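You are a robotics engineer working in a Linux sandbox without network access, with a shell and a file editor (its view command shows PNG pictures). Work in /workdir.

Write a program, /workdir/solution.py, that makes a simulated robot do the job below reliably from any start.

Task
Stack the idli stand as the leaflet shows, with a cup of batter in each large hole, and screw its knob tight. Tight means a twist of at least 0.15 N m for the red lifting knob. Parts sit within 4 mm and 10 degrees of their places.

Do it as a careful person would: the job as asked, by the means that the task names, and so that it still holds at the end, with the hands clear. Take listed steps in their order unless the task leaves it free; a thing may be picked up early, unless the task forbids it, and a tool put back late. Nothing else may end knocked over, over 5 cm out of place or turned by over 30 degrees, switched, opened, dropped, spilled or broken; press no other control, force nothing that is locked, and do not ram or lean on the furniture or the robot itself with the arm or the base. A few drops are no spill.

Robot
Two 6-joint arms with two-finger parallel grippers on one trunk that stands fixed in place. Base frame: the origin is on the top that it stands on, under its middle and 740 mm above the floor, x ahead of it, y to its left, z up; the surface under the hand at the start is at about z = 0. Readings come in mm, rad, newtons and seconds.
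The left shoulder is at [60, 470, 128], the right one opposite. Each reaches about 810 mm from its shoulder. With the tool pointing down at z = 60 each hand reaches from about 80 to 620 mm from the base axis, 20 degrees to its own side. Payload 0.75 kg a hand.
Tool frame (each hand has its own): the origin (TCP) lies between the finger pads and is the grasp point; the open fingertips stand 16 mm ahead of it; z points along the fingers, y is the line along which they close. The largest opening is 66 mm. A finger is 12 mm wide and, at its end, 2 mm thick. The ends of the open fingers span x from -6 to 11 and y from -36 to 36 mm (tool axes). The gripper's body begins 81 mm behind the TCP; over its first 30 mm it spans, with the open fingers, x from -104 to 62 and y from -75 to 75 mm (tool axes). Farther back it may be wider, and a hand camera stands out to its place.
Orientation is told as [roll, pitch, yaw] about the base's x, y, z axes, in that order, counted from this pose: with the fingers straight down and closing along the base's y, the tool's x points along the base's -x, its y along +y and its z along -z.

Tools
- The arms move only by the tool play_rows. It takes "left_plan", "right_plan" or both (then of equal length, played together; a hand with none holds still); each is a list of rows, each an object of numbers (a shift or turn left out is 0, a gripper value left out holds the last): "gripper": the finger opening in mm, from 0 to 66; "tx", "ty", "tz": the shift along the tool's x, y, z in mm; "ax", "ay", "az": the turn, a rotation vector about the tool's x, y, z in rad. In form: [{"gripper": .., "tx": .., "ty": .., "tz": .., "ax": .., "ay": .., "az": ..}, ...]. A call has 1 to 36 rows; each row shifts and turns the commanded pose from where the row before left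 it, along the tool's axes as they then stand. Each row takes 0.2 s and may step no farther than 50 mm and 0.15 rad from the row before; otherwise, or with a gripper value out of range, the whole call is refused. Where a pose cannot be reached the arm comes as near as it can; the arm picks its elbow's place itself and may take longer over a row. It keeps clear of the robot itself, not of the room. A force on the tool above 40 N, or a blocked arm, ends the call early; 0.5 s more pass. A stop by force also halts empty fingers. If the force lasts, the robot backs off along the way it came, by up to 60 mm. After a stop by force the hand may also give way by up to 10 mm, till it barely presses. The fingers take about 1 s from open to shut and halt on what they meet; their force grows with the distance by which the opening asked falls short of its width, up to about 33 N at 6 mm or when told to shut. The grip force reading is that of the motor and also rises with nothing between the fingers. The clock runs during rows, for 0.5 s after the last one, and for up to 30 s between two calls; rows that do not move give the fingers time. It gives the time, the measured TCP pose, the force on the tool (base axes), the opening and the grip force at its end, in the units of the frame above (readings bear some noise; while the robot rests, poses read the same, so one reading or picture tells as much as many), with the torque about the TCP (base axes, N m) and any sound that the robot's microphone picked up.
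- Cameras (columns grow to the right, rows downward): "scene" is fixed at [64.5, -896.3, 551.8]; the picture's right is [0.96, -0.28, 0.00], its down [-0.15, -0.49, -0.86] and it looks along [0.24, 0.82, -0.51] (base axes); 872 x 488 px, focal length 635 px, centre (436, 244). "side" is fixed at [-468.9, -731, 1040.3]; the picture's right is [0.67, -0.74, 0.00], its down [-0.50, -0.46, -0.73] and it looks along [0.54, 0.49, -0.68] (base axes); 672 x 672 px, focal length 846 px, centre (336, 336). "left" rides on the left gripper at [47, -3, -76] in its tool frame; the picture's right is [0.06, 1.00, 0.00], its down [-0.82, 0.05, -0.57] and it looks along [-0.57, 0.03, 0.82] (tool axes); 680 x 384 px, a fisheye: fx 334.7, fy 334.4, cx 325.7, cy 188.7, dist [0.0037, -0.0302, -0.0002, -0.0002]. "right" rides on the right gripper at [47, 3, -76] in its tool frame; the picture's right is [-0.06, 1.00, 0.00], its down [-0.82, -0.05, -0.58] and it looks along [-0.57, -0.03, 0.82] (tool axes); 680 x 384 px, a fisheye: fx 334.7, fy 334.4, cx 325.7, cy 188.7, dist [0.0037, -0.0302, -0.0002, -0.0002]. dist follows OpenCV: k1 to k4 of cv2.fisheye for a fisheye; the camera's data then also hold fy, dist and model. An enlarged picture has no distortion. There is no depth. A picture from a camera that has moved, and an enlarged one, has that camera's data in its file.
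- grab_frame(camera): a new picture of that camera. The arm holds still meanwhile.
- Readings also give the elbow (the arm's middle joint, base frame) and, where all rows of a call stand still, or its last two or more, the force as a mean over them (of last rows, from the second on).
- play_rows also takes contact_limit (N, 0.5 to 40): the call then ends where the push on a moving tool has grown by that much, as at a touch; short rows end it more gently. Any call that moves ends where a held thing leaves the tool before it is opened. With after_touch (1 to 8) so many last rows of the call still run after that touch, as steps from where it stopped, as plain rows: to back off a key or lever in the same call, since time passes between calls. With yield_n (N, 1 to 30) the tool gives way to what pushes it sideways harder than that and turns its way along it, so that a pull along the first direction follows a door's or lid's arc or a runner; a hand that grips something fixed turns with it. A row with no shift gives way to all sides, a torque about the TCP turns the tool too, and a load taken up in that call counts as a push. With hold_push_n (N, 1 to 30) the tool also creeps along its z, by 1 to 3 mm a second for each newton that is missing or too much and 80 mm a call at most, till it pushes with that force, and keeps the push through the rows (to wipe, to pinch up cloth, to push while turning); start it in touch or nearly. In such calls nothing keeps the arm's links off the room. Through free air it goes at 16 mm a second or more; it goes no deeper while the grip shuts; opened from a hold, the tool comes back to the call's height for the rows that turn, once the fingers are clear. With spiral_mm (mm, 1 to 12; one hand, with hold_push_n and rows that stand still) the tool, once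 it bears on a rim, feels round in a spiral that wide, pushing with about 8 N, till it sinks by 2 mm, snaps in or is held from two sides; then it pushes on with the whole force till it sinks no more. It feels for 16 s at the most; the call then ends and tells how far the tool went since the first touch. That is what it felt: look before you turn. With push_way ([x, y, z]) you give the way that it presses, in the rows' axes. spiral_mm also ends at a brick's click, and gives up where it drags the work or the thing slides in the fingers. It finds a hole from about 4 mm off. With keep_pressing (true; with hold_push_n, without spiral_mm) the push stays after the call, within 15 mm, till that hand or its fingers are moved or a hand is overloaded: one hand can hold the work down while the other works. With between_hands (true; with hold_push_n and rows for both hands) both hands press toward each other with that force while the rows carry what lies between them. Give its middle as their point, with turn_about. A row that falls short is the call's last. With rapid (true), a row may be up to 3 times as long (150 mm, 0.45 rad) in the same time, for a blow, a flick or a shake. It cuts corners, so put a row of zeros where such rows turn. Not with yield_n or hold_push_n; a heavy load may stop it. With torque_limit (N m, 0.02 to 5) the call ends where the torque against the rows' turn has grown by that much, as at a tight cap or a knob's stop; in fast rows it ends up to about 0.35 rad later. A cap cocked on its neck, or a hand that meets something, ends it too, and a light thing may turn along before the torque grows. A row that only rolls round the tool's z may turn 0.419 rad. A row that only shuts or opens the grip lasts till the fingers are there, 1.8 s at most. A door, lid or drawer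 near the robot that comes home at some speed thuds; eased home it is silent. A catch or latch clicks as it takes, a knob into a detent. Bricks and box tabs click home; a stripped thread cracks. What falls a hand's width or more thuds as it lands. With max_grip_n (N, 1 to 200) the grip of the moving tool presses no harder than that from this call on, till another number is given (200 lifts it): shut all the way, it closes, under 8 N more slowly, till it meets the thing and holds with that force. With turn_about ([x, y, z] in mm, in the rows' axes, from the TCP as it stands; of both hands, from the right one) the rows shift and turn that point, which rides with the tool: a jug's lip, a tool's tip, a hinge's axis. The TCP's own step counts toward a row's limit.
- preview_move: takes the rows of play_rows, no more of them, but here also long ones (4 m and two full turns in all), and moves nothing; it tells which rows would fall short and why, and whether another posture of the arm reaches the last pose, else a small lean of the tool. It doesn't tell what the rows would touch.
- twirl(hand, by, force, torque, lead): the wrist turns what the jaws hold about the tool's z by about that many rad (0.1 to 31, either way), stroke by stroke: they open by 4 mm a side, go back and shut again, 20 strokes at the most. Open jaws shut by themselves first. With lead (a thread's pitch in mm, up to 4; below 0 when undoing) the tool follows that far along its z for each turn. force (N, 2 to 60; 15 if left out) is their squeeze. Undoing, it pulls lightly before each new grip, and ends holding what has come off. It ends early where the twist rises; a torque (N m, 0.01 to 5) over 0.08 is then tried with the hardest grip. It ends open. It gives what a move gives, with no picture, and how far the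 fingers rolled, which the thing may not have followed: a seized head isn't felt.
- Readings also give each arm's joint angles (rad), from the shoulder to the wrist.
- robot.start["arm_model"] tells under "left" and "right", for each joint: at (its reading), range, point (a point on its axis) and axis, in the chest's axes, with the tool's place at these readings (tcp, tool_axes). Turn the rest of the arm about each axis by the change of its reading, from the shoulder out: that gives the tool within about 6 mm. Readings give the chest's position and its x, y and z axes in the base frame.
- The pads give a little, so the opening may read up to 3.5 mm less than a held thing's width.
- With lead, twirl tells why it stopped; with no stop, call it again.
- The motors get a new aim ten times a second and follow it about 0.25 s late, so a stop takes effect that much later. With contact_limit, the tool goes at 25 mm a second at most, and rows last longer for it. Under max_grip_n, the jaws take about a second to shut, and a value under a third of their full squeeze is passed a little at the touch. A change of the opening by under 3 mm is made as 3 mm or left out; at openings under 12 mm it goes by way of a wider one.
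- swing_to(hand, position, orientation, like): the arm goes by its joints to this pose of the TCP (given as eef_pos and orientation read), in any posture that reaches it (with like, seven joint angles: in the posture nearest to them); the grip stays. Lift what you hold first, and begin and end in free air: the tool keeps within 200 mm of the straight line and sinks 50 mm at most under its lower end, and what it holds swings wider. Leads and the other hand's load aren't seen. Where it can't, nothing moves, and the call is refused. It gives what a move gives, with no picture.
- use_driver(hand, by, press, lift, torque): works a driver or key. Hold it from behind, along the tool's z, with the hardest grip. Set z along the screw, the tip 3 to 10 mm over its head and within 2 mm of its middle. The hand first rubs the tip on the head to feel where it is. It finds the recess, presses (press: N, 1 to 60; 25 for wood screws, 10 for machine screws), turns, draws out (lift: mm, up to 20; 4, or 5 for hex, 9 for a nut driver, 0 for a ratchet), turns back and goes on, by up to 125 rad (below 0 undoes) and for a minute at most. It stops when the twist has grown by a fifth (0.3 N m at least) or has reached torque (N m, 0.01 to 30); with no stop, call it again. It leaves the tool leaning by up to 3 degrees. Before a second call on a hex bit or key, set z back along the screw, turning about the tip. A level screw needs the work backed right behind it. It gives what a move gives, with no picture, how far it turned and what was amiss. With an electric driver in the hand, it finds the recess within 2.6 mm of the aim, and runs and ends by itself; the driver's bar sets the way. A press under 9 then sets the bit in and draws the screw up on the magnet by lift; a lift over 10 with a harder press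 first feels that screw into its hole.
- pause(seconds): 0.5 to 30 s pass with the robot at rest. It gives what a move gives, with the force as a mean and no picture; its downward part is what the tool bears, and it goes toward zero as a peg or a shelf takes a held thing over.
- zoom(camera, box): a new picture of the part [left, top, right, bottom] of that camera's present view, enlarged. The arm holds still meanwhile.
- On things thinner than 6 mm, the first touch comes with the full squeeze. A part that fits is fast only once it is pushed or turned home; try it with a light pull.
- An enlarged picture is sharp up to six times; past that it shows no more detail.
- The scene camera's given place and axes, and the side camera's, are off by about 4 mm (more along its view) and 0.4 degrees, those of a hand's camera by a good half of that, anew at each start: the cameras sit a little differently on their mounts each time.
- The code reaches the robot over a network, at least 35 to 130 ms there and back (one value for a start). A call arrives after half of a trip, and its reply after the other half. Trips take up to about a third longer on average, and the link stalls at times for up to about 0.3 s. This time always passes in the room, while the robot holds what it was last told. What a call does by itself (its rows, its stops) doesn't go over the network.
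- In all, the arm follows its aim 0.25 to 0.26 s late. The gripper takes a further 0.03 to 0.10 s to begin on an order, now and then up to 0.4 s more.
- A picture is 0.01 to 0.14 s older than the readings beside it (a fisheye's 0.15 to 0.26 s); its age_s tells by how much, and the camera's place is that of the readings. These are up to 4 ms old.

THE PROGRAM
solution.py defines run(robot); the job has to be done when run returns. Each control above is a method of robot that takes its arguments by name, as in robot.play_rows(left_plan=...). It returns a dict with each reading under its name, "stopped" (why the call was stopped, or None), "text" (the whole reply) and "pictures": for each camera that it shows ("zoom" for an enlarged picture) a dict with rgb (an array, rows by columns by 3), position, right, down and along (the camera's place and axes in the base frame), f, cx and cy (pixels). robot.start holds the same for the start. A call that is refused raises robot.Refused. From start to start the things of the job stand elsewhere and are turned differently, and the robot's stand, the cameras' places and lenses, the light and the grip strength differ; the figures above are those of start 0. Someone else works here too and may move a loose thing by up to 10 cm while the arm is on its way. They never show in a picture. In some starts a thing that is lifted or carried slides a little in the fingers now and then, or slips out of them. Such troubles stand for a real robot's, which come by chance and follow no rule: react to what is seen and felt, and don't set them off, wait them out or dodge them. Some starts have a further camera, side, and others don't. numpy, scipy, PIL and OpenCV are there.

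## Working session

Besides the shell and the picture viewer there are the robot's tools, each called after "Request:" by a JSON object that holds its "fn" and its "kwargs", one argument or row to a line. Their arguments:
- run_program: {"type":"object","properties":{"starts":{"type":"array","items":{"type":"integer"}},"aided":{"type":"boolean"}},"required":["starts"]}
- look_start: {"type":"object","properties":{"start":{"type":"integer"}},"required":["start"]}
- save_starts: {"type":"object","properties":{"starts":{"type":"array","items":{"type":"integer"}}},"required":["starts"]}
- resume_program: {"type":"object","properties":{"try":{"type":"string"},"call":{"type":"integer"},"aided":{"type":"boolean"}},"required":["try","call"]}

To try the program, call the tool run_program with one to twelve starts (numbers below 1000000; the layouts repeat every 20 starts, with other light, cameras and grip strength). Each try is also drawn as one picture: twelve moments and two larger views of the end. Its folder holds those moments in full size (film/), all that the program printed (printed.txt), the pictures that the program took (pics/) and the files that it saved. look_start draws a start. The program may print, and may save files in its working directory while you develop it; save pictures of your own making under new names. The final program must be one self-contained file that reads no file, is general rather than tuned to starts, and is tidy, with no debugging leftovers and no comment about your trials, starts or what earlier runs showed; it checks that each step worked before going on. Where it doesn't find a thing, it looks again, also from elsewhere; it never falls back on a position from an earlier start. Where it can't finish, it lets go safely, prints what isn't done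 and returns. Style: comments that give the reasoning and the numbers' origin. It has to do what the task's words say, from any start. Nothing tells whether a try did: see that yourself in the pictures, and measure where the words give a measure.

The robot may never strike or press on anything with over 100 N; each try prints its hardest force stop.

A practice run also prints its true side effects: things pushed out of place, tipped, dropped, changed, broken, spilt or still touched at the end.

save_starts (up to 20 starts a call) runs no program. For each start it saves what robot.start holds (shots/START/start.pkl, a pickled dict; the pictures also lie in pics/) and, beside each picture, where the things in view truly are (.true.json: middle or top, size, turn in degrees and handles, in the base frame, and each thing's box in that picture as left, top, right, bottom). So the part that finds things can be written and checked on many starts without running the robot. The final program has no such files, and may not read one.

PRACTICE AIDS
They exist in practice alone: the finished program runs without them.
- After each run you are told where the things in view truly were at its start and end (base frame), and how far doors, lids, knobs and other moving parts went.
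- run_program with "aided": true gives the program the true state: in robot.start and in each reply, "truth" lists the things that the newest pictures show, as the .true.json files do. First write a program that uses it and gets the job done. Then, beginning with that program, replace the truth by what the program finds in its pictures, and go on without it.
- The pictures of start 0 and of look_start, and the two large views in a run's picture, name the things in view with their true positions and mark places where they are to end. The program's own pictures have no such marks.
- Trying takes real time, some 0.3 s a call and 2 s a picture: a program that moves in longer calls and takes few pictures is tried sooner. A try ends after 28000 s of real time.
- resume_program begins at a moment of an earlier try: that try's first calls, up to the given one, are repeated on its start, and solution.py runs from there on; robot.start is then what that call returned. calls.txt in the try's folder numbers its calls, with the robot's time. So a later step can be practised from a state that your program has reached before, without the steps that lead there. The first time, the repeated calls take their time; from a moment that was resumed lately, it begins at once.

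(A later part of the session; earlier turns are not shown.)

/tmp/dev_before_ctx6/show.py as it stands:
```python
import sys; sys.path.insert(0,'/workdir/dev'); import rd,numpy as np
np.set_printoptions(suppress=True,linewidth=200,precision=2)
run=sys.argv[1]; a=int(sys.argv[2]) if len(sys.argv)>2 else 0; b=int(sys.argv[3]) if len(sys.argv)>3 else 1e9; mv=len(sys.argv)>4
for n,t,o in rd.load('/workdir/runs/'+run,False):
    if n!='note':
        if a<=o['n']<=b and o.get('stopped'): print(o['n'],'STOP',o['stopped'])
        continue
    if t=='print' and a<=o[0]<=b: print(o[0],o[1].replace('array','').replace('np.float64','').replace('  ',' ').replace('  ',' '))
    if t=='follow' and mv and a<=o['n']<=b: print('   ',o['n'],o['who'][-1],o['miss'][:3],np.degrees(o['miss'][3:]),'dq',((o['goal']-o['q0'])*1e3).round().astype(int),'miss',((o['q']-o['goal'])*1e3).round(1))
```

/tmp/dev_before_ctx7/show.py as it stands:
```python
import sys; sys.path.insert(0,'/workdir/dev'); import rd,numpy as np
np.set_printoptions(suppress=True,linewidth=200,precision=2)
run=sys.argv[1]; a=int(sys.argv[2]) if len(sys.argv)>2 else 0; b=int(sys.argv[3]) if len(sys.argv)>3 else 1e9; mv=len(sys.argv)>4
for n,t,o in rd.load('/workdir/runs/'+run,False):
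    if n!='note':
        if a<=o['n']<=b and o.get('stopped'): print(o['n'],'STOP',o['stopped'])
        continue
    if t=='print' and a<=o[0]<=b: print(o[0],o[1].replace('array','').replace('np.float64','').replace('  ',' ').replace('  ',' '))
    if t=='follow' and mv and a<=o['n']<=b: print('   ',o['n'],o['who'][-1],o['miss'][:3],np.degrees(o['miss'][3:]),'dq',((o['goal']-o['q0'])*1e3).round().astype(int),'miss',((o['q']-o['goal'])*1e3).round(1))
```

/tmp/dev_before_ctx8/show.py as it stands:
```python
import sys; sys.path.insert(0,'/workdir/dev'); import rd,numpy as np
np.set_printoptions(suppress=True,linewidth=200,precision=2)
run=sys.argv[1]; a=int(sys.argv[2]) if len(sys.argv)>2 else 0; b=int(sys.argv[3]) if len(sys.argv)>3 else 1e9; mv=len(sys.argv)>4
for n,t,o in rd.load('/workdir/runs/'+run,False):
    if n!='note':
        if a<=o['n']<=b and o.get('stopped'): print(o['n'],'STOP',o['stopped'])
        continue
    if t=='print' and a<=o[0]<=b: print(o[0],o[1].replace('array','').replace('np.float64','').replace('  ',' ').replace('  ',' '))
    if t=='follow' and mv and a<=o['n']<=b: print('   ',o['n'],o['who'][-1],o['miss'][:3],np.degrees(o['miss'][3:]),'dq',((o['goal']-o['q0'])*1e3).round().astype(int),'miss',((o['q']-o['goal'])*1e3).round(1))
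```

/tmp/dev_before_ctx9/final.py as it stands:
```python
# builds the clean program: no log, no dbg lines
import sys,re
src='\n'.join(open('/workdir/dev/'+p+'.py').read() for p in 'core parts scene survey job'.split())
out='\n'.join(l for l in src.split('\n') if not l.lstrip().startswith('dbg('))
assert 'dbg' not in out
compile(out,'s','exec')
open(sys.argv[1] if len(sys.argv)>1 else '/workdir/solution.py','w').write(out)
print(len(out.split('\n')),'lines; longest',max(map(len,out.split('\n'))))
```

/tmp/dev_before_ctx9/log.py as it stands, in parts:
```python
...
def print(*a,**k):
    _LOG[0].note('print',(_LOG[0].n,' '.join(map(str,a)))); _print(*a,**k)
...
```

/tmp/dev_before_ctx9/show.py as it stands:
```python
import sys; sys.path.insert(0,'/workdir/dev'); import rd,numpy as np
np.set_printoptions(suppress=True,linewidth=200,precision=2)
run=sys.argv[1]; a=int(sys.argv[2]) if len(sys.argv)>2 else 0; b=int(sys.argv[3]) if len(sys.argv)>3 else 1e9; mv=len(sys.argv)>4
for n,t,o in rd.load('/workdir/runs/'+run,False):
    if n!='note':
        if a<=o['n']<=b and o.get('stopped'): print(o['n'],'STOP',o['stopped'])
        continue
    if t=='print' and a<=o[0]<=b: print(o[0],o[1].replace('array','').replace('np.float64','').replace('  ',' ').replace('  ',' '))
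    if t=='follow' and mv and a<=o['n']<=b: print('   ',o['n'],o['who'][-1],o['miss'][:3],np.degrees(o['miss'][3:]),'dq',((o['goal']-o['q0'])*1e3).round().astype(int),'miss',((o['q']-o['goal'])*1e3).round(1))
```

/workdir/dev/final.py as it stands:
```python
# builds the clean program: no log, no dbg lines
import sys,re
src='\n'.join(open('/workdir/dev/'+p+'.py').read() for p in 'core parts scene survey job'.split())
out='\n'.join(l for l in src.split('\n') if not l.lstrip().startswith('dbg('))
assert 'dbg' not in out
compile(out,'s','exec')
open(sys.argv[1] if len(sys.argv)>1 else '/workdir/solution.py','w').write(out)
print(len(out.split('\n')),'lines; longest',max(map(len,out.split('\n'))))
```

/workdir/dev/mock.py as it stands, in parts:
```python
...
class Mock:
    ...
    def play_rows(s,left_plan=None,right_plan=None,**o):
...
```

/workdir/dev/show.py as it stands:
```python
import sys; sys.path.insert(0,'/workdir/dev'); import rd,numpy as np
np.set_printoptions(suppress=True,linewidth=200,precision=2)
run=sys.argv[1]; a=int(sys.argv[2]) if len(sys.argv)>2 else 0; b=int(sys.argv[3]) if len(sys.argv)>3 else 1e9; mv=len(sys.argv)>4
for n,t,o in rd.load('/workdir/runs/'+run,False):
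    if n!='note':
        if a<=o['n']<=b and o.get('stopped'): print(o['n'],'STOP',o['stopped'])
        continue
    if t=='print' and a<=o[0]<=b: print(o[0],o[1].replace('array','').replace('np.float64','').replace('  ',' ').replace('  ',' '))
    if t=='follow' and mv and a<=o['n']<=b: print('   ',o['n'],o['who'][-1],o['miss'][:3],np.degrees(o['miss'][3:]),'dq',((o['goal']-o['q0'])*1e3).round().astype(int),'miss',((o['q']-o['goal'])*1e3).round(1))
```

Request:
{"fn": "run_program", "kwargs": {
  "starts": [73,74,75,76,77,78,79,80,81,82,83,84]
}}

```text
start 73: the program ran to its end; ended at 1369 s after 613 calls; force stops 0; side effects: none; picture: runs/026_start73/film.png
truly, at the start (base frame, mm): idli stand base middle [394.0, -52.0, 82.0], turned -84.0 degrees; idli cup middle [241.0, 401.0, 19.0], turned -87.0 degrees; idli cup middle [247.0, 309.0, 19.0], turned -87.0 degrees; idli cup middle [252.0, 218.0, 19.0], turned -87.0 degrees; idli cup middle [257.0, 126.0, 19.0], turned -87.0 degrees; black spacer middle [242.0, -222.0, 18.0], turned -87.0 degrees; holed idli plate middle [418.0, -272.0, 13.0], turned -87.0 degrees; idli cup middle [346.0, 407.0, 19.0], turned -87.0 degrees; idli cup middle [351.0, 315.0, 19.0], turned -87.0 degrees; idli cup middle [357.0, 224.0, 19.0], turned -87.0 degrees; idli cup middle [362.0, 132.0, 19.0], turned -87.0 degrees; black spacer middle [245.0, -277.0, 18.0], turned -87.0 degrees; holed idli plate middle [293.0, -467.0, 13.0], turned -87.0 degrees; idli cup middle [451.0, 413.0, 19.0], turned -87.0 degrees; idli cup middle [456.0, 321.0, 19.0], turned -87.0 degrees; idli cup middle [461.0, 229.0, 19.0], turned -87.0 degrees
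truly, at the end (base frame, mm): idli stand base middle [196.0, -25.0, 82.0], turned -74.0 degrees; idli cup middle [169.0, -68.0, 109.0], turned -40.0 degrees; idli cup middle [240.0, -48.0, 65.0], turned 91.0 degrees; idli cup middle [152.0, 0.0, 22.0], turned 9.0 degrees; idli cup middle [172.0, -69.0, 22.0], turned -177.0 degrees; black spacer middle [197.0, -25.0, 51.0], turned 50.0 degrees; holed idli plate middle [196.0, -25.0, 73.0], turned 18.0 degrees; idli cup middle [151.0, 2.0, 109.0], turned -89.0 degrees; idli cup middle [219.0, 20.0, 65.0], turned -136.0 degrees; idli cup middle [221.0, 20.0, 22.0], turned -135.0 degrees; idli cup middle [240.0, -50.0, 22.0], turned 93.0 degrees; holed idli plate middle [196.0, -25.0, 117.0], turned -166.0 degrees; idli cup middle [221.0, 19.0, 109.0], turned -167.0 degrees; idli cup middle [239.0, -51.0, 109.0], turned 27.0 degrees; idli cup middle [150.0, -1.0, 65.0], turned 2.0 degrees; idli cup middle [172.0, -69.0, 65.0], turned -109.0 degrees
Done: the stand is stacked and its knob is tight.

start 74: the program ran to its end; ended at 1450 s after 648 calls; force stops 0; side effects: none; picture: runs/026_start74/film.png
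truly, at the start (base frame, mm): idli stand base middle [407.0, -50.0, 82.0], turned -97.0 degrees; idli cup middle [249.0, 400.0, 19.0], turned -90.0 degrees; idli cup middle [250.0, 308.0, 19.0], turned -90.0 degrees; idli cup middle [250.0, 216.0, 19.0], turned -90.0 degrees; idli cup middle [251.0, 124.0, 19.0], turned -90.0 degrees; black spacer middle [254.0, -208.0, 18.0], turned -93.0 degrees; holed idli plate middle [423.0, -278.0, 13.0], turned -93.0 degrees; idli cup middle [354.0, 401.0, 19.0], turned -90.0 degrees; idli cup middle [355.0, 309.0, 19.0], turned -90.0 degrees; idli cup middle [355.0, 217.0, 19.0], turned -90.0 degrees; idli cup middle [356.0, 125.0, 19.0], turned -90.0 degrees; black spacer middle [251.0, -263.0, 18.0], turned -93.0 degrees; holed idli plate middle [277.0, -456.0, 13.0], turned -93.0 degrees; idli cup middle [459.0, 402.0, 19.0], turned -90.0 degrees; idli cup middle [460.0, 310.0, 19.0], turned -90.0 degrees; idli cup middle [460.0, 218.0, 19.0], turned -90.0 degrees
truly, at the end (base frame, mm): idli stand base middle [204.0, -30.0, 82.0], turned -79.0 degrees; idli cup middle [174.0, -72.0, 109.0], turned -99.0 degrees; idli cup middle [174.0, -72.0, 65.0], turned 85.0 degrees; idli cup middle [232.0, 11.0, 22.0], turned -41.0 degrees; idli cup middle [246.0, -59.0, 22.0], turned -9.0 degrees; black spacer middle [205.0, -31.0, 51.0], turned 64.0 degrees; holed idli plate middle [204.0, -31.0, 73.0], turned 99.0 degrees; idli cup middle [234.0, 10.0, 109.0], turned -77.0 degrees; idli cup middle [164.0, -1.0, 65.0], turned -14.0 degrees; idli cup middle [163.0, -3.0, 22.0], turned -15.0 degrees; idli cup middle [176.0, -72.0, 22.0], turned 134.0 degrees; black spacer middle [204.0, -30.0, 95.0], turned 22.0 degrees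; holed idli plate middle [204.0, -30.0, 117.0], turned -171.0 degrees; idli cup middle [163.0, -1.0, 109.0], turned -10.0 degrees; idli cup middle [245.0, -61.0, 109.0], turned 49.0 degrees; idli cup middle [235.0, 10.0, 65.0], turned 140.0 degrees
Setback at cup 2 of tier 1: the cup was no longer where it had been seen
Setback at cup 3 of tier 1: stopped in row 8 (left hand): the held thing left the tool; the commanded pose is now the measured one
Setback at cup 3 of tier 1: the cup is not in its place
Done: the stand is stacked and its knob is tight.

start 75: the program ran to its end; ended at 1373 s after 612 calls; force stops 0; side effects: none; picture: runs/026_start75/film.png
truly, at the start (base frame, mm): idli stand base middle [396.0, -3.0, 82.0], turned -90.0 degrees; idli cup middle [262.0, 453.0, 19.0], turned -90.0 degrees; idli cup middle [262.0, 361.0, 19.0], turned -90.0 degrees; idli cup middle [262.0, 269.0, 19.0], turned -90.0 degrees; idli cup middle [262.0, 177.0, 19.0], turned -90.0 degrees; black spacer middle [236.0, -188.0, 18.0], turned -86.0 degrees; holed idli plate middle [413.0, -237.0, 13.0], turned -86.0 degrees; idli cup middle [367.0, 453.0, 19.0], turned -90.0 degrees; idli cup middle [367.0, 361.0, 19.0], turned -90.0 degrees; idli cup middle [367.0, 269.0, 19.0], turned -90.0 degrees; idli cup middle [367.0, 177.0, 19.0], turned -90.0 degrees; black spacer middle [240.0, -243.0, 18.0], turned -86.0 degrees; holed idli plate middle [289.0, -432.0, 13.0], turned -86.0 degrees; idli cup middle [472.0, 453.0, 19.0], turned -90.0 degrees; idli cup middle [472.0, 361.0, 19.0], turned -90.0 degrees; idli cup middle [472.0, 269.0, 19.0], turned -90.0 degrees
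truly, at the end (base frame, mm): idli stand base middle [220.0, 5.0, 82.0], turned -69.0 degrees; idli cup middle [265.0, -16.0, 109.0], turned 25.0 degrees; idli cup middle [266.0, -16.0, 65.0], turned 72.0 degrees; idli cup middle [240.0, 51.0, 22.0], turned 145.0 degrees; idli cup middle [265.0, -15.0, 22.0], turned 2.0 degrees; black spacer middle [220.0, 6.0, 51.0], turned 35.0 degrees; holed idli plate middle [220.0, 5.0, 73.0], turned -70.0 degrees; idli cup middle [241.0, 51.0, 109.0], turned -159.0 degrees; idli cup middle [240.0, 52.0, 65.0], turned -148.0 degrees; idli cup middle [173.0, 26.0, 22.0], turned -4.0 degrees; idli cup middle [199.0, -40.0, 22.0], turned 62.0 degrees; black spacer middle [220.0, 5.0, 95.0], turned 40.0 degrees; holed idli plate middle [220.0, 5.0, 117.0], turned -160.0 degrees; idli cup middle [174.0, 26.0, 109.0], turned -11.0 degrees; idli cup middle [199.0, -41.0, 109.0], turned -36.0 degrees; idli cup middle [173.0, 27.0, 65.0], turned -5.0 degrees
Done: the stand is stacked and its knob is tight.

start 76: the program ran to its end; ended at 1433 s after 636 calls; force stops 0; side effects: none; picture: runs/026_start76/film.png
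truly, at the start (base frame, mm): idli stand base middle [393.0, -41.0, 82.0], turned -84.0 degrees; idli cup middle [259.0, 407.0, 19.0], turned -90.0 degrees; idli cup middle [258.0, 315.0, 19.0], turned -90.0 degrees; idli cup middle [258.0, 223.0, 19.0], turned -90.0 degrees; idli cup middle [258.0, 131.0, 19.0], turned -90.0 degrees; black spacer middle [253.0, -206.0, 18.0], turned -89.0 degrees; holed idli plate middle [428.0, -262.0, 13.0], turned -89.0 degrees; idli cup middle [364.0, 407.0, 19.0], turned -90.0 degrees; idli cup middle [363.0, 315.0, 19.0], turned -90.0 degrees; idli cup middle [363.0, 223.0, 19.0], turned -90.0 degrees; idli cup middle [363.0, 131.0, 19.0], turned -90.0 degrees; black spacer middle [255.0, -261.0, 18.0], turned -89.0 degrees; holed idli plate middle [296.0, -452.0, 13.0], turned -89.0 degrees; idli cup middle [469.0, 407.0, 19.0], turned -90.0 degrees; idli cup middle [468.0, 315.0, 19.0], turned -90.0 degrees; idli cup middle [468.0, 223.0, 19.0], turned -90.0 degrees
truly, at the end (base frame, mm): idli stand base middle [216.0, -20.0, 82.0], turned -70.0 degrees; idli cup middle [261.0, -41.0, 109.0], turned 28.0 degrees; idli cup middle [261.0, -41.0, 65.0], turned 91.0 degrees; idli cup middle [170.0, 1.0, 22.0], turned 41.0 degrees; idli cup middle [195.0, -67.0, 22.0], turned 98.0 degrees; black spacer middle [216.0, -21.0, 51.0], turned 24.0 degrees; holed idli plate middle [216.0, -20.0, 73.0], turned -70.0 degrees; idli cup middle [170.0, 1.0, 109.0], turned -148.0 degrees; idli cup middle [237.0, 26.0, 65.0], turned -150.0 degrees; idli cup middle [237.0, 26.0, 22.0], turned 158.0 degrees; idli cup middle [262.0, -42.0, 22.0], turned 92.0 degrees; black spacer middle [216.0, -20.0, 95.0], turned 37.0 degrees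; holed idli plate middle [216.0, -20.0, 117.0], turned -160.0 degrees; idli cup middle [237.0, 26.0, 109.0], turned -163.0 degrees; idli cup middle [194.0, -67.0, 109.0], turned -26.0 degrees; idli cup middle [170.0, 2.0, 65.0], turned 0.0 degrees
Setback at cup 1 of tier 1: the cup was no longer where it had been seen
Setback at the plate of tier 2: stopped in row 11 (right hand): the held thing left the tool; the commanded pose is now the measured one
Setback at the plate of tier 2: the plate is not in its place
Done: the stand is stacked and its knob is tight.

start 77: the program ran to its end; ended at 1449 s after 627 calls; force stops 0; side effects: none; picture: runs/026_start77/film.png
truly, at the start (base frame, mm): idli stand base middle [375.0, -2.0, 82.0], turned -90.0 degrees; idli cup middle [251.0, 457.0, 19.0], turned -88.0 degrees; idli cup middle [254.0, 365.0, 19.0], turned -88.0 degrees; idli cup middle [256.0, 273.0, 19.0], turned -88.0 degrees; idli cup middle [259.0, 181.0, 19.0], turned -88.0 degrees; black spacer middle [256.0, -170.0, 18.0], turned -90.0 degrees; holed idli plate middle [429.0, -230.0, 13.0], turned -90.0 degrees; idli cup middle [356.0, 460.0, 19.0], turned -88.0 degrees; idli cup middle [359.0, 368.0, 19.0], turned -88.0 degrees; idli cup middle [361.0, 276.0, 19.0], turned -88.0 degrees; idli cup middle [364.0, 184.0, 19.0], turned -88.0 degrees; black spacer middle [256.0, -225.0, 18.0], turned -90.0 degrees; holed idli plate middle [293.0, -417.0, 13.0], turned -90.0 degrees; idli cup middle [461.0, 463.0, 19.0], turned -88.0 degrees; idli cup middle [464.0, 371.0, 19.0], turned -88.0 degrees; idli cup middle [466.0, 279.0, 19.0], turned -88.0 degrees
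truly, at the end (base frame, mm): idli stand base middle [217.0, -1.0, 82.0], turned -72.0 degrees; idli cup middle [193.0, -46.0, 109.0], turned -101.0 degrees; idli cup middle [263.0, -23.0, 65.0], turned 76.0 degrees; idli cup middle [239.0, 44.0, 22.0], turned 146.0 degrees; idli cup middle [262.0, -25.0, 22.0], turned 2.0 degrees; black spacer middle [218.0, -1.0, 51.0], turned 33.0 degrees; holed idli plate middle [217.0, -2.0, 73.0], turned -70.0 degrees; idli cup middle [240.0, 44.0, 109.0], turned -95.0 degrees; idli cup middle [171.0, 19.0, 65.0], turned -9.0 degrees; idli cup middle [172.0, 21.0, 22.0], turned -15.0 degrees; idli cup middle [194.0, -46.0, 22.0], turned 92.0 degrees; black spacer middle [217.0, -2.0, 95.0], turned 40.0 degrees; holed idli plate middle [217.0, -1.0, 117.0], turned -72.0 degrees; idli cup middle [171.0, 22.0, 109.0], turned 133.0 degrees; idli cup middle [262.0, -25.0, 109.0], turned 60.0 degrees; idli cup middle [238.0, 44.0, 65.0], turned -69.0 degrees
Setback at setting the stand within reach: something is in the way of the right hand
Setback at cup 3 of tier 3: stopped in row 7 (left hand): the held thing left the tool; the commanded pose is now the measured one
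Setback at cup 3 of tier 3: the cup is not in its place
Done: the stand is stacked and its knob is tight.

start 78: the program ran to its end; ended at 1359 s after 606 calls; force stops 0; side effects: none; picture: runs/026_start78/film.png
truly, at the start (base frame, mm): idli stand base middle [404.0, -8.0, 82.0], turned -81.0 degrees; idli cup middle [250.0, 444.0, 19.0], turned -89.0 degrees; idli cup middle [251.0, 352.0, 19.0], turned -89.0 degrees; idli cup middle [253.0, 260.0, 19.0], turned -89.0 degrees; idli cup middle [254.0, 168.0, 19.0], turned -89.0 degrees; black spacer middle [233.0, -183.0, 18.0], turned -86.0 degrees; holed idli plate middle [410.0, -230.0, 13.0], turned -86.0 degrees; idli cup middle [355.0, 445.0, 19.0], turned -89.0 degrees; idli cup middle [356.0, 353.0, 19.0], turned -89.0 degrees; idli cup middle [358.0, 261.0, 19.0], turned -89.0 degrees; idli cup middle [359.0, 169.0, 19.0], turned -89.0 degrees; black spacer middle [237.0, -238.0, 18.0], turned -86.0 degrees; holed idli plate middle [288.0, -427.0, 13.0], turned -86.0 degrees; idli cup middle [460.0, 447.0, 19.0], turned -89.0 degrees; idli cup middle [461.0, 355.0, 19.0], turned -89.0 degrees; idli cup middle [463.0, 263.0, 19.0], turned -89.0 degrees
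truly, at the end (base frame, mm): idli stand base middle [215.0, 3.0, 82.0], turned -69.0 degrees; idli cup middle [261.0, -17.0, 109.0], turned 27.0 degrees; idli cup middle [261.0, -18.0, 65.0], turned 80.0 degrees; idli cup middle [168.0, 23.0, 22.0], turned 45.0 degrees; idli cup middle [195.0, -44.0, 22.0], turned -176.0 degrees; black spacer middle [216.0, 3.0, 51.0], turned 37.0 degrees; holed idli plate middle [215.0, 3.0, 73.0], turned -69.0 degrees; idli cup middle [169.0, 23.0, 109.0], turned -88.0 degrees; idli cup middle [236.0, 49.0, 65.0], turned -154.0 degrees; idli cup middle [236.0, 49.0, 22.0], turned 165.0 degrees; idli cup middle [263.0, -18.0, 22.0], turned 93.0 degrees; black spacer middle [216.0, 3.0, 95.0], turned 35.0 degrees; holed idli plate middle [216.0, 3.0, 117.0], turned 21.0 degrees; idli cup middle [236.0, 50.0, 109.0], turned -165.0 degrees; idli cup middle [195.0, -43.0, 109.0], turned -34.0 degrees; idli cup middle [169.0, 23.0, 65.0], turned -3.0 degrees
Done: the stand is stacked and its knob is tight.

start 79: the program ran to its end; ended at 1420 s after 646 calls; force stops 0; side effects: none; picture: runs/026_start79/film.png
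truly, at the start (base frame, mm): idli stand base middle [382.0, 50.0, 82.0], turned -90.0 degrees; idli cup middle [236.0, 490.0, 19.0], turned -89.0 degrees; idli cup middle [238.0, 398.0, 19.0], turned -89.0 degrees; idli cup middle [240.0, 306.0, 19.0], turned -89.0 degrees; idli cup middle [242.0, 214.0, 19.0], turned -89.0 degrees; black spacer middle [233.0, -131.0, 18.0], turned -85.0 degrees; holed idli plate middle [411.0, -175.0, 13.0], turned -85.0 degrees; idli cup middle [341.0, 493.0, 19.0], turned -89.0 degrees; idli cup middle [343.0, 401.0, 19.0], turned -89.0 degrees; idli cup middle [345.0, 309.0, 19.0], turned -89.0 degrees; idli cup middle [347.0, 217.0, 19.0], turned -89.0 degrees; black spacer middle [238.0, -186.0, 18.0], turned -85.0 degrees; holed idli plate middle [292.0, -374.0, 13.0], turned -85.0 degrees; idli cup middle [446.0, 495.0, 19.0], turned -89.0 degrees; idli cup middle [448.0, 403.0, 19.0], turned -89.0 degrees; idli cup middle [450.0, 311.0, 19.0], turned -89.0 degrees
truly, at the end (base frame, mm): idli stand base middle [214.0, 2.0, 82.0], turned -66.0 degrees; idli cup middle [195.0, -45.0, 109.0], turned -84.0 degrees; idli cup middle [234.0, 49.0, 65.0], turned 77.0 degrees; idli cup middle [233.0, 49.0, 22.0], turned 151.0 degrees; idli cup middle [262.0, -16.0, 22.0], turned 7.0 degrees; black spacer middle [214.0, 2.0, 51.0], turned -85.0 degrees; holed idli plate middle [214.0, 2.0, 73.0], turned -158.0 degrees; idli cup middle [234.0, 48.0, 109.0], turned -86.0 degrees; idli cup middle [167.0, 22.0, 65.0], turned -8.0 degrees; idli cup middle [261.0, -17.0, 65.0], turned -68.0 degrees; idli cup middle [197.0, -46.0, 22.0], turned 97.0 degrees; black spacer middle [215.0, 1.0, 95.0], turned 48.0 degrees; holed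 idli plate middle [214.0, 2.0, 117.0], turned -68.0 degrees; idli cup middle [167.0, 21.0, 109.0], turned -9.0 degrees; idli cup middle [261.0, -17.0, 109.0], turned 68.0 degrees; idli cup middle [195.0, -44.0, 65.0], turned 60.0 degrees
Setback at cup 3 of tier 3: stopped in row 9 (left hand): the held thing left the tool; the commanded pose is now the measured one
Setback at cup 3 of tier 3: the cup is not in its place
Setback at cup 4 of tier 3: stopped in row 7 (left hand): the held thing left the tool; the commanded pose is now the measured one
Setback at cup 4 of tier 3: the cup is not in its place
Done: the stand is stacked and its knob is tight.

start 80: the program ran to its end; ended at 1351 s after 596 calls; force stops 0; side effects: none; picture: runs/026_start80/film.png
truly, at the start (base frame, mm): idli stand base middle [398.0, 4.0, 82.0], turned -93.0 degrees; idli cup middle [244.0, 471.0, 19.0], turned -91.0 degrees; idli cup middle [243.0, 379.0, 19.0], turned -91.0 degrees; idli cup middle [241.0, 287.0, 19.0], turned -91.0 degrees; idli cup middle [240.0, 195.0, 19.0], turned -91.0 degrees; black spacer middle [248.0, -154.0, 18.0], turned -89.0 degrees; holed idli plate middle [422.0, -210.0, 13.0], turned -89.0 degrees; idli cup middle [349.0, 469.0, 19.0], turned -91.0 degrees; idli cup middle [348.0, 378.0, 19.0], turned -91.0 degrees; idli cup middle [346.0, 286.0, 19.0], turned -91.0 degrees; idli cup middle [345.0, 194.0, 19.0], turned -91.0 degrees; black spacer middle [249.0, -209.0, 18.0], turned -89.0 degrees; holed idli plate middle [290.0, -400.0, 13.0], turned -89.0 degrees; idli cup middle [454.0, 468.0, 19.0], turned -91.0 degrees; idli cup middle [453.0, 376.0, 19.0], turned -91.0 degrees; idli cup middle [451.0, 284.0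, 19.0], turned -91.0 degrees
truly, at the end (base frame, mm): idli stand base middle [216.0, 0.0, 82.0], turned -72.0 degrees; idli cup middle [194.0, -45.0, 109.0], turned -87.0 degrees; idli cup middle [238.0, 47.0, 65.0], turned 102.0 degrees; idli cup middle [239.0, 46.0, 22.0], turned 139.0 degrees; idli cup middle [260.0, -22.0, 22.0], turned 1.0 degrees; holed idli plate middle [215.0, 1.0, 73.0], turned -72.0 degrees; idli cup middle [236.0, 47.0, 109.0], turned -69.0 degrees; idli cup middle [170.0, 24.0, 65.0], turned -13.0 degrees; idli cup middle [260.0, -22.0, 65.0], turned -78.0 degrees; idli cup middle [192.0, -45.0, 22.0], turned 97.0 degrees; holed idli plate middle [216.0, 0.0, 117.0], turned -70.0 degrees; idli cup middle [169.0, 22.0, 109.0], turned -13.0 degrees; idli cup middle [261.0, -20.0, 109.0], turned 62.0 degrees; idli cup middle [191.0, -44.0, 65.0], turned 61.0 degrees; idli cup middle [171.0, 24.0, 22.0], turned -15.0 degrees; black spacer middle [216.0, 0.0, 139.0], turned 88.0 degrees
Done: the stand is stacked and its knob is tight.

start 81: the program ran to its end; ended at 1482 s after 655 calls; force stops 0; side effects: none; picture: runs/026_start81/film.png
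truly, at the start (base frame, mm): idli stand base middle [384.0, 9.0, 82.0], turned -92.0 degrees; idli cup middle [249.0, 474.0, 19.0], turned -93.0 degrees; idli cup middle [245.0, 382.0, 19.0], turned -93.0 degrees; idli cup middle [240.0, 290.0, 19.0], turned -93.0 degrees; idli cup middle [236.0, 198.0, 19.0], turned -93.0 degrees; black spacer middle [242.0, -150.0, 18.0], turned -89.0 degrees; holed idli plate middle [415.0, -207.0, 13.0], turned -89.0 degrees; idli cup middle [354.0, 469.0, 19.0], turned -93.0 degrees; idli cup middle [349.0, 377.0, 19.0], turned -93.0 degrees; idli cup middle [345.0, 286.0, 19.0], turned -93.0 degrees; idli cup middle [341.0, 194.0, 19.0], turned -93.0 degrees; black spacer middle [242.0, -205.0, 18.0], turned -89.0 degrees; holed idli plate middle [282.0, -396.0, 13.0], turned -89.0 degrees; idli cup middle [459.0, 465.0, 19.0], turned -93.0 degrees; idli cup middle [454.0, 373.0, 19.0], turned -93.0 degrees; idli cup middle [450.0, 281.0, 19.0], turned -93.0 degrees
truly, at the end (base frame, mm): idli stand base middle [216.0, -1.0, 82.0], turned -68.0 degrees; idli cup middle [262.0, -21.0, 109.0], turned 24.0 degrees; idli cup middle [236.0, 46.0, 65.0], turned 100.0 degrees; idli cup middle [235.0, 46.0, 22.0], turned 148.0 degrees; idli cup middle [262.0, -21.0, 22.0], turned 2.0 degrees; black spacer middle [217.0, -1.0, 51.0], turned 50.0 degrees; holed idli plate middle [216.0, 0.0, 73.0], turned -69.0 degrees; idli cup middle [237.0, 47.0, 109.0], turned -169.0 degrees; idli cup middle [169.0, 20.0, 65.0], turned -13.0 degrees; idli cup middle [261.0, -21.0, 65.0], turned -72.0 degrees; idli cup middle [196.0, -47.0, 22.0], turned 97.0 degrees; black spacer middle [216.0, -1.0, 95.0], turned 44.0 degrees; holed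 idli plate middle [216.0, -1.0, 117.0], turned 21.0 degrees; idli cup middle [170.0, 20.0, 109.0], turned -13.0 degrees; idli cup middle [196.0, -47.0, 109.0], turned -37.0 degrees; idli cup middle [195.0, -47.0, 65.0], turned 66.0 degrees
Done: the stand is stacked and its knob is tight.

start 82: the program ran to its end; ended at 1373 s after 615 calls; force stops 0; side effects: none; picture: runs/026_start82/film.png
truly, at the start (base frame, mm): idli stand base middle [407.0, 6.0, 82.0], turned -96.0 degrees; idli cup middle [250.0, 470.0, 19.0], turned -93.0 degrees; idli cup middle [245.0, 378.0, 19.0], turned -93.0 degrees; idli cup middle [240.0, 286.0, 19.0], turned -93.0 degrees; idli cup middle [235.0, 194.0, 19.0], turned -93.0 degrees; black spacer middle [239.0, -167.0, 18.0], turned -88.0 degrees; holed idli plate middle [414.0, -220.0, 13.0], turned -88.0 degrees; idli cup middle [355.0, 465.0, 19.0], turned -93.0 degrees; idli cup middle [350.0, 373.0, 19.0], turned -93.0 degrees; idli cup middle [345.0, 281.0, 19.0], turned -93.0 degrees; idli cup middle [340.0, 189.0, 19.0], turned -93.0 degrees; black spacer middle [241.0, -221.0, 18.0], turned -88.0 degrees; holed idli plate middle [284.0, -412.0, 13.0], turned -88.0 degrees; idli cup middle [459.0, 459.0, 19.0], turned -93.0 degrees; idli cup middle [455.0, 367.0, 19.0], turned -93.0 degrees; idli cup middle [450.0, 275.0, 19.0], turned -93.0 degrees
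truly, at the end (base frame, mm): idli stand base middle [211.0, 4.0, 82.0], turned -72.0 degrees; idli cup middle [188.0, -41.0, 109.0], turned -96.0 degrees; idli cup middle [234.0, 50.0, 65.0], turned 101.0 degrees; idli cup middle [233.0, 49.0, 22.0], turned 139.0 degrees; idli cup middle [256.0, -18.0, 22.0], turned 0.0 degrees; black spacer middle [211.0, 4.0, 51.0], turned 58.0 degrees; holed idli plate middle [211.0, 4.0, 73.0], turned -73.0 degrees; idli cup middle [232.0, 50.0, 109.0], turned -76.0 degrees; idli cup middle [165.0, 29.0, 65.0], turned -6.0 degrees; idli cup middle [256.0, -19.0, 65.0], turned -72.0 degrees; idli cup middle [188.0, -40.0, 22.0], turned 98.0 degrees; black spacer middle [210.0, 5.0, 95.0], turned 48.0 degrees; holed idli plate middle [211.0, 4.0, 117.0], turned -161.0 degrees; idli cup middle [165.0, 27.0, 109.0], turned -7.0 degrees; idli cup middle [256.0, -17.0, 109.0], turned 59.0 degrees; idli cup middle [187.0, -40.0, 65.0], turned 66.0 degrees
Done: the stand is stacked and its knob is tight.

start 83: the program ran to its end; ended at 1397 s after 621 calls; force stops 0; side effects: none; picture: runs/026_start83/film.png
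truly, at the start (base frame, mm): idli stand base middle [396.0, 3.0, 82.0], turned -95.0 degrees; idli cup middle [236.0, 461.0, 19.0], turned -87.0 degrees; idli cup middle [242.0, 369.0, 19.0], turned -87.0 degrees; idli cup middle [247.0, 278.0, 19.0], turned -87.0 degrees; idli cup middle [253.0, 186.0, 19.0], turned -87.0 degrees; black spacer middle [257.0, -157.0, 18.0], turned -93.0 degrees; holed idli plate middle [427.0, -225.0, 13.0], turned -93.0 degrees; idli cup middle [341.0, 467.0, 19.0], turned -87.0 degrees; idli cup middle [347.0, 376.0, 19.0], turned -87.0 degrees; idli cup middle [352.0, 284.0, 19.0], turned -87.0 degrees; idli cup middle [357.0, 192.0, 19.0], turned -87.0 degrees; black spacer middle [254.0, -212.0, 18.0], turned -93.0 degrees; holed idli plate middle [282.0, -405.0, 13.0], turned -93.0 degrees; idli cup middle [446.0, 474.0, 19.0], turned -87.0 degrees; idli cup middle [451.0, 382.0, 19.0], turned -87.0 degrees; idli cup middle [457.0, 290.0, 19.0], turned -87.0 degrees
truly, at the end (base frame, mm): idli stand base middle [217.0, -10.0, 82.0], turned -96.0 degrees; idli cup middle [176.0, -40.0, 109.0], turned -118.0 degrees; idli cup middle [178.0, -43.0, 65.0], turned 73.0 degrees; idli cup middle [255.0, 22.0, 22.0], turned 121.0 degrees; idli cup middle [248.0, -50.0, 22.0], turned -23.0 degrees; black spacer middle [216.0, -10.0, 51.0], turned 11.0 degrees; holed idli plate middle [216.0, -10.0, 73.0], turned -95.0 degrees; idli cup middle [258.0, 20.0, 109.0], turned -83.0 degrees; idli cup middle [184.0, 28.0, 65.0], turned -18.0 degrees; idli cup middle [185.0, 29.0, 22.0], turned -24.0 degrees; idli cup middle [177.0, -42.0, 22.0], turned 127.0 degrees; holed idli plate middle [216.0, -10.0, 117.0], turned -8.0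 degrees; idli cup middle [187.0, 30.0, 109.0], turned -37.0 degrees; idli cup middle [247.0, -51.0, 109.0], turned 39.0 degrees; idli cup middle [255.0, 22.0, 65.0], turned 115.0 degrees; idli cup middle [250.0, -49.0, 65.0], turned 165.0 degrees
Setback at cup 2 of tier 1: the cup was no longer where it had been seen
Done: the stand is stacked and its knob is tight.

start 84: the program ran to its end; ended at 1416 s after 608 calls; force stops 0; side effects: none; picture: runs/026_start84/film.png
truly, at the start (base frame, mm): idli stand base middle [372.0, 42.0, 82.0], turned -91.0 degrees; idli cup middle [242.0, 501.0, 19.0], turned -90.0 degrees; idli cup middle [242.0, 409.0, 19.0], turned -90.0 degrees; idli cup middle [243.0, 317.0, 19.0], turned -90.0 degrees; idli cup middle [244.0, 225.0, 19.0], turned -90.0 degrees; black spacer middle [253.0, -124.0, 18.0], turned -93.0 degrees; holed idli plate middle [423.0, -192.0, 13.0], turned -93.0 degrees; idli cup middle [347.0, 502.0, 19.0], turned -90.0 degrees; idli cup middle [347.0, 410.0, 19.0], turned -90.0 degrees; idli cup middle [348.0, 318.0, 19.0], turned -90.0 degrees; idli cup middle [349.0, 226.0, 19.0], turned -90.0 degrees; black spacer middle [251.0, -179.0, 18.0], turned -93.0 degrees; holed idli plate middle [279.0, -372.0, 13.0], turned -93.0 degrees; idli cup middle [452.0, 503.0, 19.0], turned -90.0 degrees; idli cup middle [452.0, 411.0, 19.0], turned -90.0 degrees; idli cup middle [453.0, 319.0, 19.0], turned -90.0 degrees
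truly, at the end (base frame, mm): idli stand base middle [222.0, 9.0, 82.0], turned -72.0 degrees; idli cup middle [267.0, -13.0, 109.0], turned 25.0 degrees; idli cup middle [245.0, 54.0, 65.0], turned 62.0 degrees; idli cup middle [244.0, 55.0, 22.0], turned 139.0 degrees; idli cup middle [267.0, -14.0, 22.0], turned 0.0 degrees; black spacer middle [223.0, 9.0, 51.0], turned -101.0 degrees; holed idli plate middle [221.0, 9.0, 73.0], turned -163.0 degrees; idli cup middle [176.0, 31.0, 109.0], turned -109.0 degrees; idli cup middle [176.0, 33.0, 65.0], turned -13.0 degrees; idli cup middle [266.0, -14.0, 65.0], turned -72.0 degrees; idli cup middle [199.0, -36.0, 22.0], turned 90.0 degrees; black spacer middle [222.0, 9.0, 95.0], turned 36.0 degrees; holed idli plate middle [222.0, 9.0, 117.0], turned -71.0 degrees; idli cup middle [243.0, 55.0, 109.0], turned -164.0 degrees; idli cup middle [199.0, -37.0, 109.0], turned -38.0 degrees; idli cup middle [198.0, -35.0, 65.0], turned 60.0 degrees
Done: the stand is stacked and its knob is tight.
```

```bash
cd /workdir; ls runs/026_start73 runs/026_start73/film | head -30; for r in runs/026_*; do python3 dev/show.py $(basename $r) 500 999 2>/dev/null | grep -E "^[0-9]+ (twists|knob )" | tail -2 | cut -c1-210 | tr '\n' ' '; echo; done
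```

```text
runs/026_start73:
calls.txt
film
film.png
log.pkl
pics
printed.txt
solution.py

runs/026_start73/film:
00_0s.png
01_36s.png
02_75s.png
03_138s.png
04_205s.png
05_293s.png
06_466s.png
07_662s.png
08_868s.png
09_1021s.png
10_1203s.png
11_1369s.png
587 knob ((0.89), ([199.9, -25.4, 178.2])) [ 0.354 -0.602 0.791] 609 twists 0.11 [0. 0.18 0.17 0.16 0.14 0.17 0.2 0.24 0.19 0.19 0.19 0.19 0.25 0.22 0.2 0.2 0.28 0.26] -1.933 [1.1, 1.5, 10.3] 
625 knob ((0.91), ([197.3, -34.3, 177.4])) [-2.555 -1.89 -1.622] 643 twists 0.11 [0. 0.18 0.21 0.16 0.18 0.19 0.22 0.22 0.2 0.21 0.25 0.2 0.26 0.26] -1.842 [1.4, 1.2, 10.9] 
589 knob ((0.88), ([218.8, 3.5, 177.5])) [-2.547 -0.528 -2.616] 607 twists 0.08 [0. 0.22 0.13 0.16 0.19 0.19 0.17 0.21 0.21 0.22 0.26 0.26] -2.023 [0.3, 0.5, 4.4] 
614 knob ((0.88), ([217.2, -17. , 177.9])) [-0.382 -1.167 0.023] 632 twists 0.11 [0. 0.1 0.16 0.18 0.15 0.23 0.2 0.22 0.15 0.2 0.23 0.23 0.25 0.26] -2.014 [0.7, -3.5, 0.2] 
606 knob ((0.83), ([222. , -1.4, 177.9])) [-2.049 0.465 -5.314] 622 twists 0.07 [0. 0.18 0.17 0.21 0.19 0.24 0.22 0.23 0.25 0.26] -1.973 [-1.3, -3.6, -0.4] 
584 knob ((0.88), ([216. , 0.8, 178.2])) [ 0.212 -0.194 -1.003] 601 twists 0.08 [0. 0.16 0.23 0.19 0.19 0.22 0.23 0.2 0.19 0.2 0.23 0.26 0.25] -1.979 [1.8, 5.7, 8.4] 
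616 knob ((0.81), ([211.4, 0.5, 177.9])) [ 0.035 0.301 -5.378] 642 twists 0.1 [0. 0.18 0.18 0.15 0.18 0.2 0.16 0.19 0.21 0.24 0.22 0.27 0.23 0.27 0.23 0.25 0.26 0.22 0.29 0.28] -1.805 [-1.0, -3.4, 0.3] 
575 knob ((0.91), ([219.3, 0.3, 177.6])) [-3.052 -3.353 -1.285] 592 twists 0.1 [0. 0.2 0.24 0.21 0.24 0.26 0.21 0.24 0.23 0.26 0.26] -1.972 [1.3, 0.8, 5.0] 
639 knob ((0.81), ([213.8, -1.1, 176.8])) [ 2.325 -0.943 -4.631] 650 twists 0.1 [0. 0.18 0.19 0.28 0.28] -2.18 [0.5, 2.8, 5.1] 
593 knob ((0.83), ([215.6, 0. , 178.4])) [-0.852 -2.508 -0.224] 611 twists 0.08 [0. 0.19 0.17 0.21 0.22 0.24 0.21 0.23 0.28 0.24 0.25 0.26] -1.865 [-0.8, -2.6, -1.0] 
592 knob ((0.81), ([217.9, -10.4, 177.5])) [-1.44 -1.498 1.156] 617 twists 0.09 [0. 0.1 0.14 0.15 0.12 0.16 0.15 0.15 0.14 0.18 0.19 0.17 0.21 0.22 0.22 0.21 0.22 0.24 0.24 0.27 0.29] -1.444 [-0.3, -0.3, 3.8] 
582 knob ((0.86), ([220.7, 9.2, 177.8])) [ 1.145 -1.41 -1.724] 604 twists 0.13 [0. 0.1 0.07 0.1 0.15 0.13 0.13 0.14 0.14 0.17 0.19 0.16 0.22 0.15 0.23 0.2 0.25 0.25] -1.68 [-0.5, -2.6, -1.1] 
```

View /workdir/runs/026_start76/film.png

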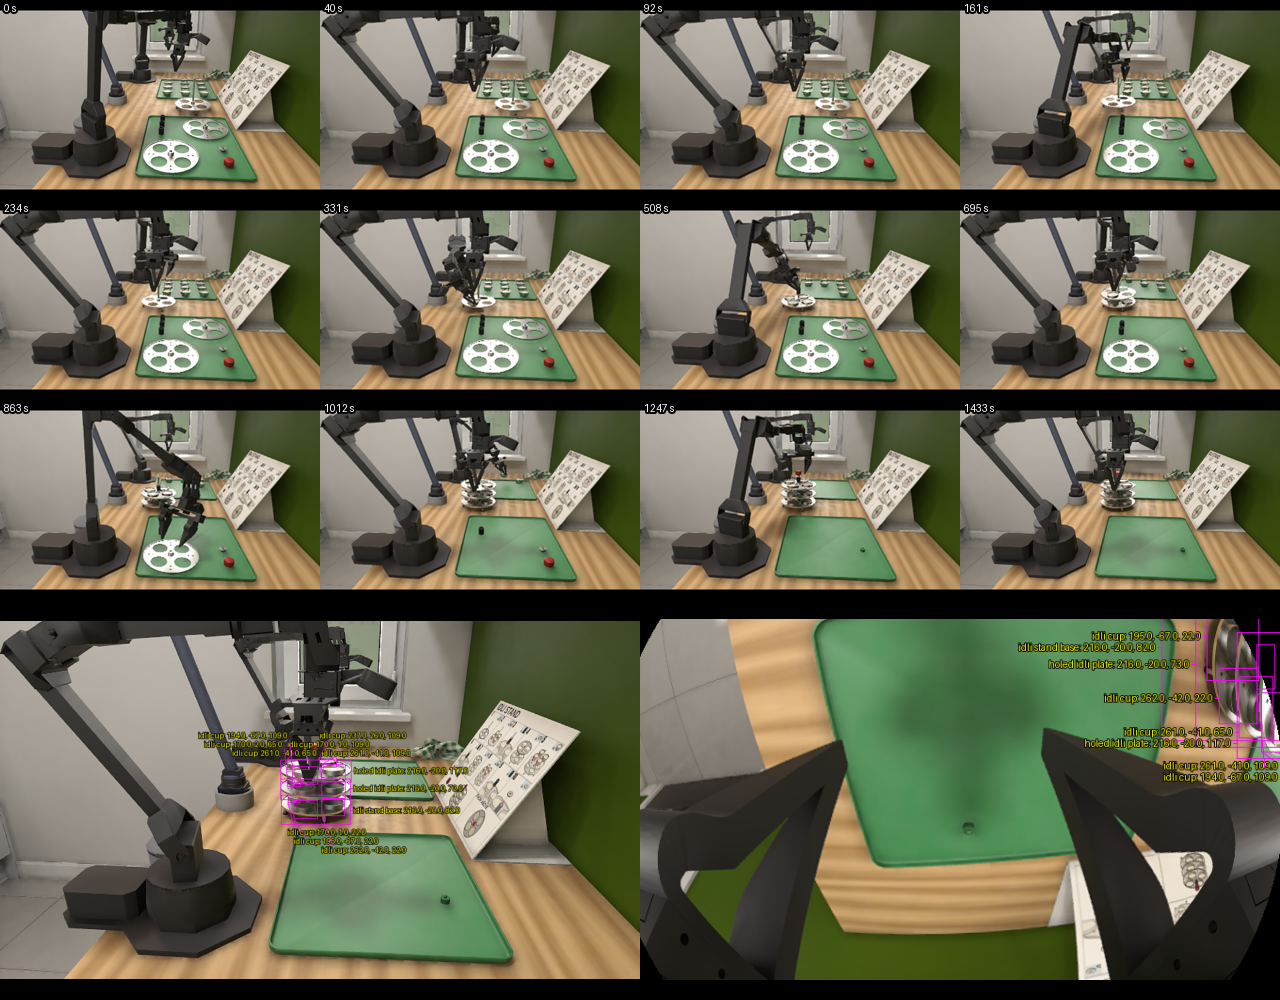

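```bash
cd /workdir; tail -12 runs/026_start84/calls.txt | cut -c1-150; tail -9 runs/026_start83/calls.txt | cut -c1-150; python3 dev/show.py 026_start84 560 999 2>/dev/null | grep -E "stroke|STOP" | cut -c1-170; cat > solution.py <<'E'
import numpy as np
from scipy.spatial.transform import Rotation
def run(robot):
    def yaw(r): return Rotation.from_euler('xyz', r['right_orientation'])
    R0=yaw(robot.start); out=[]; c=0
    def step(a):
        nonlocal c
        r=robot.play_rows(right_plan=[{'az':a},{'tx':0},{'tx':0},{'tx':0}]); c+=a
        out.append(f"{c:.3f}/{-(yaw(r)*R0.inv()).as_rotvec()[2]:.4f}/{r['right_moment'][2]:.2f}")
    print('start',robot.start['right_moment'],robot.start['right_finger_gap'])
    step(0)
    for k in range(16): step(-0.004)
    for k in range(14): step(-0.012)
    for k in range(14): step(-0.04)
    print(' '.join(out))
E
```

```text
597 1395.1 s play_rows
598 1396.3 s play_rows
599 1397.6 s play_rows
600 1398.8 s play_rows
601 1400.0 s play_rows
602 1401.3 s play_rows
603 1402.5 s play_rows
604 1403.8 s play_rows
605 1405.2 s play_rows
606 1406.2 s play_rows
607 1408.4 s play_rows
608 1415.9 s play_rows
613 1380.7 s play_rows
614 1381.9 s play_rows
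615 1383.1 s play_rows
616 1384.3 s play_rows
617 1385.5 s play_rows
618 1386.9 s play_rows
619 1387.8 s play_rows
620 1390.0 s play_rows
621 1397.0 s play_rows
568 stroke True 2.404 [0.2, -0.2, 0.1] [-0.9, -5.2, 0.2] 28.8
578 stroke True 2.401 [-0.02, -0.04, 0.14] [-0.6, 2.8, 3.9] 28.8
585 STOP stopped in row 3 (right hand): the torque grew by the amount asked; the commanded pose is now the measured one
585 stroke False -2.012 [0.18, -0.01, -0.25] [-2.9, -6.1, -5.5] 28.3
```

Request:
{"fn": "resume_program", "kwargs": {
  "try": "026_start84",
  "call": 604
}}

```text
start 84: the program ran to its end; ended at 1469 s after 45 calls; force stops 0; side effects: idli knob is still touched; picture: runs/027_start84/film.png
truly, at the start (base frame, mm): idli stand base middle [372.0, 42.0, 82.0], turned -91.0 degrees; idli cup middle [242.0, 501.0, 19.0], turned -90.0 degrees; idli cup middle [242.0, 409.0, 19.0], turned -90.0 degrees; idli cup middle [243.0, 317.0, 19.0], turned -90.0 degrees; idli cup middle [244.0, 225.0, 19.0], turned -90.0 degrees; black spacer middle [253.0, -124.0, 18.0], turned -93.0 degrees; holed idli plate middle [423.0, -192.0, 13.0], turned -93.0 degrees; idli cup middle [347.0, 502.0, 19.0], turned -90.0 degrees; idli cup middle [347.0, 410.0, 19.0], turned -90.0 degrees; idli cup middle [348.0, 318.0, 19.0], turned -90.0 degrees; idli cup middle [349.0, 226.0, 19.0], turned -90.0 degrees; black spacer middle [251.0, -179.0, 18.0], turned -93.0 degrees; holed idli plate middle [279.0, -372.0, 13.0], turned -93.0 degrees; idli cup middle [452.0, 503.0, 19.0], turned -90.0 degrees; idli cup middle [452.0, 411.0, 19.0], turned -90.0 degrees; idli cup middle [453.0, 319.0, 19.0], turned -90.0 degrees
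truly, at the end (base frame, mm): idli stand base middle [222.0, 9.0, 82.0], turned -71.0 degrees; idli cup middle [268.0, -11.0, 109.0], turned 27.0 degrees; idli cup middle [244.0, 55.0, 65.0], turned 63.0 degrees; idli cup middle [244.0, 55.0, 22.0], turned 139.0 degrees; idli cup middle [267.0, -14.0, 22.0], turned 1.0 degrees; black spacer middle [223.0, 9.0, 51.0], turned -100.0 degrees; holed idli plate middle [221.0, 9.0, 73.0], turned -161.0 degrees; idli cup middle [175.0, 29.0, 109.0], turned -107.0 degrees; idli cup middle [176.0, 31.0, 65.0], turned -12.0 degrees; idli cup middle [266.0, -13.0, 65.0], turned -71.0 degrees; idli cup middle [199.0, -36.0, 22.0], turned 91.0 degrees; black spacer middle [222.0, 9.0, 95.0], turned 38.0 degrees; holed idli plate middle [222.0, 9.0, 117.0], turned -69.0 degrees; idli cup middle [242.0, 55.0, 109.0], turned -162.0 degrees; idli cup middle [201.0, -37.0, 109.0], turned -36.0 degrees; idli cup middle [199.0, -36.0, 65.0], turned 62.0 degrees
start [0.09, -0.09, 0.36] 28.3
0.000/0.0040/0.24 -0.004/0.0050/0.12 -0.008/0.0050/0.17 -0.012/0.0050/-0.02 -0.016/0.0050/0.00 -0.020/0.0040/-0.14 -0.024/0.0040/-0.11 -0.028/-0.0060/-0.30 -0.032/-0.0070/-0.23 -0.036/-0.0090/-0.15 -0.040/-0.0160/-0.29 -0.044/-0.0190/-0.17 -0.048/-0.0210/-0.12 -0.052/-0.0260/-0.24 -0.056/-0.0300/-0.17 -0.060/-0.0320/-0.11 -0.064/-0.0370/-0.24 -0.076/-0.0440/-0.28 -0.088/-0.0610/-0.24 -0.100/-0.0699/-0.28 -0.112/-0.0869/-0.24 -0.124/-0.0939/-0.19 -0.136/-0.1119/-0.20 -0.148/-0.1189/-0.24 -0.160/-0.1359/-0.22 -0.172/-0.1469/-0.23 -0.184/-0.1559/-0.20 -0.196/-0.1729/-0.24 -0.208/-0.1809/-0.21 -0.220/-0.1919/-0.28 -0.232/-0.2109/-0.19 -0.272/-0.2461/-0.20 -0.312/-0.2861/-0.24 -0.352/-0.3271/-0.17 -0.392/-0.3631/-0.17 -0.432/-0.4101/-0.18 -0.472/-0.4491/-0.16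 -0.512/-0.4871/-0.14 -0.552/-0.5251/-0.14 -0.592/-0.5661/-0.15 -0.632/-0.6061/-0.14 -0.672/-0.6461/-0.09 -0.712/-0.6931/-0.12 -0.752/-0.7281/-0.10 -0.792/-0.7661/-0.11
```

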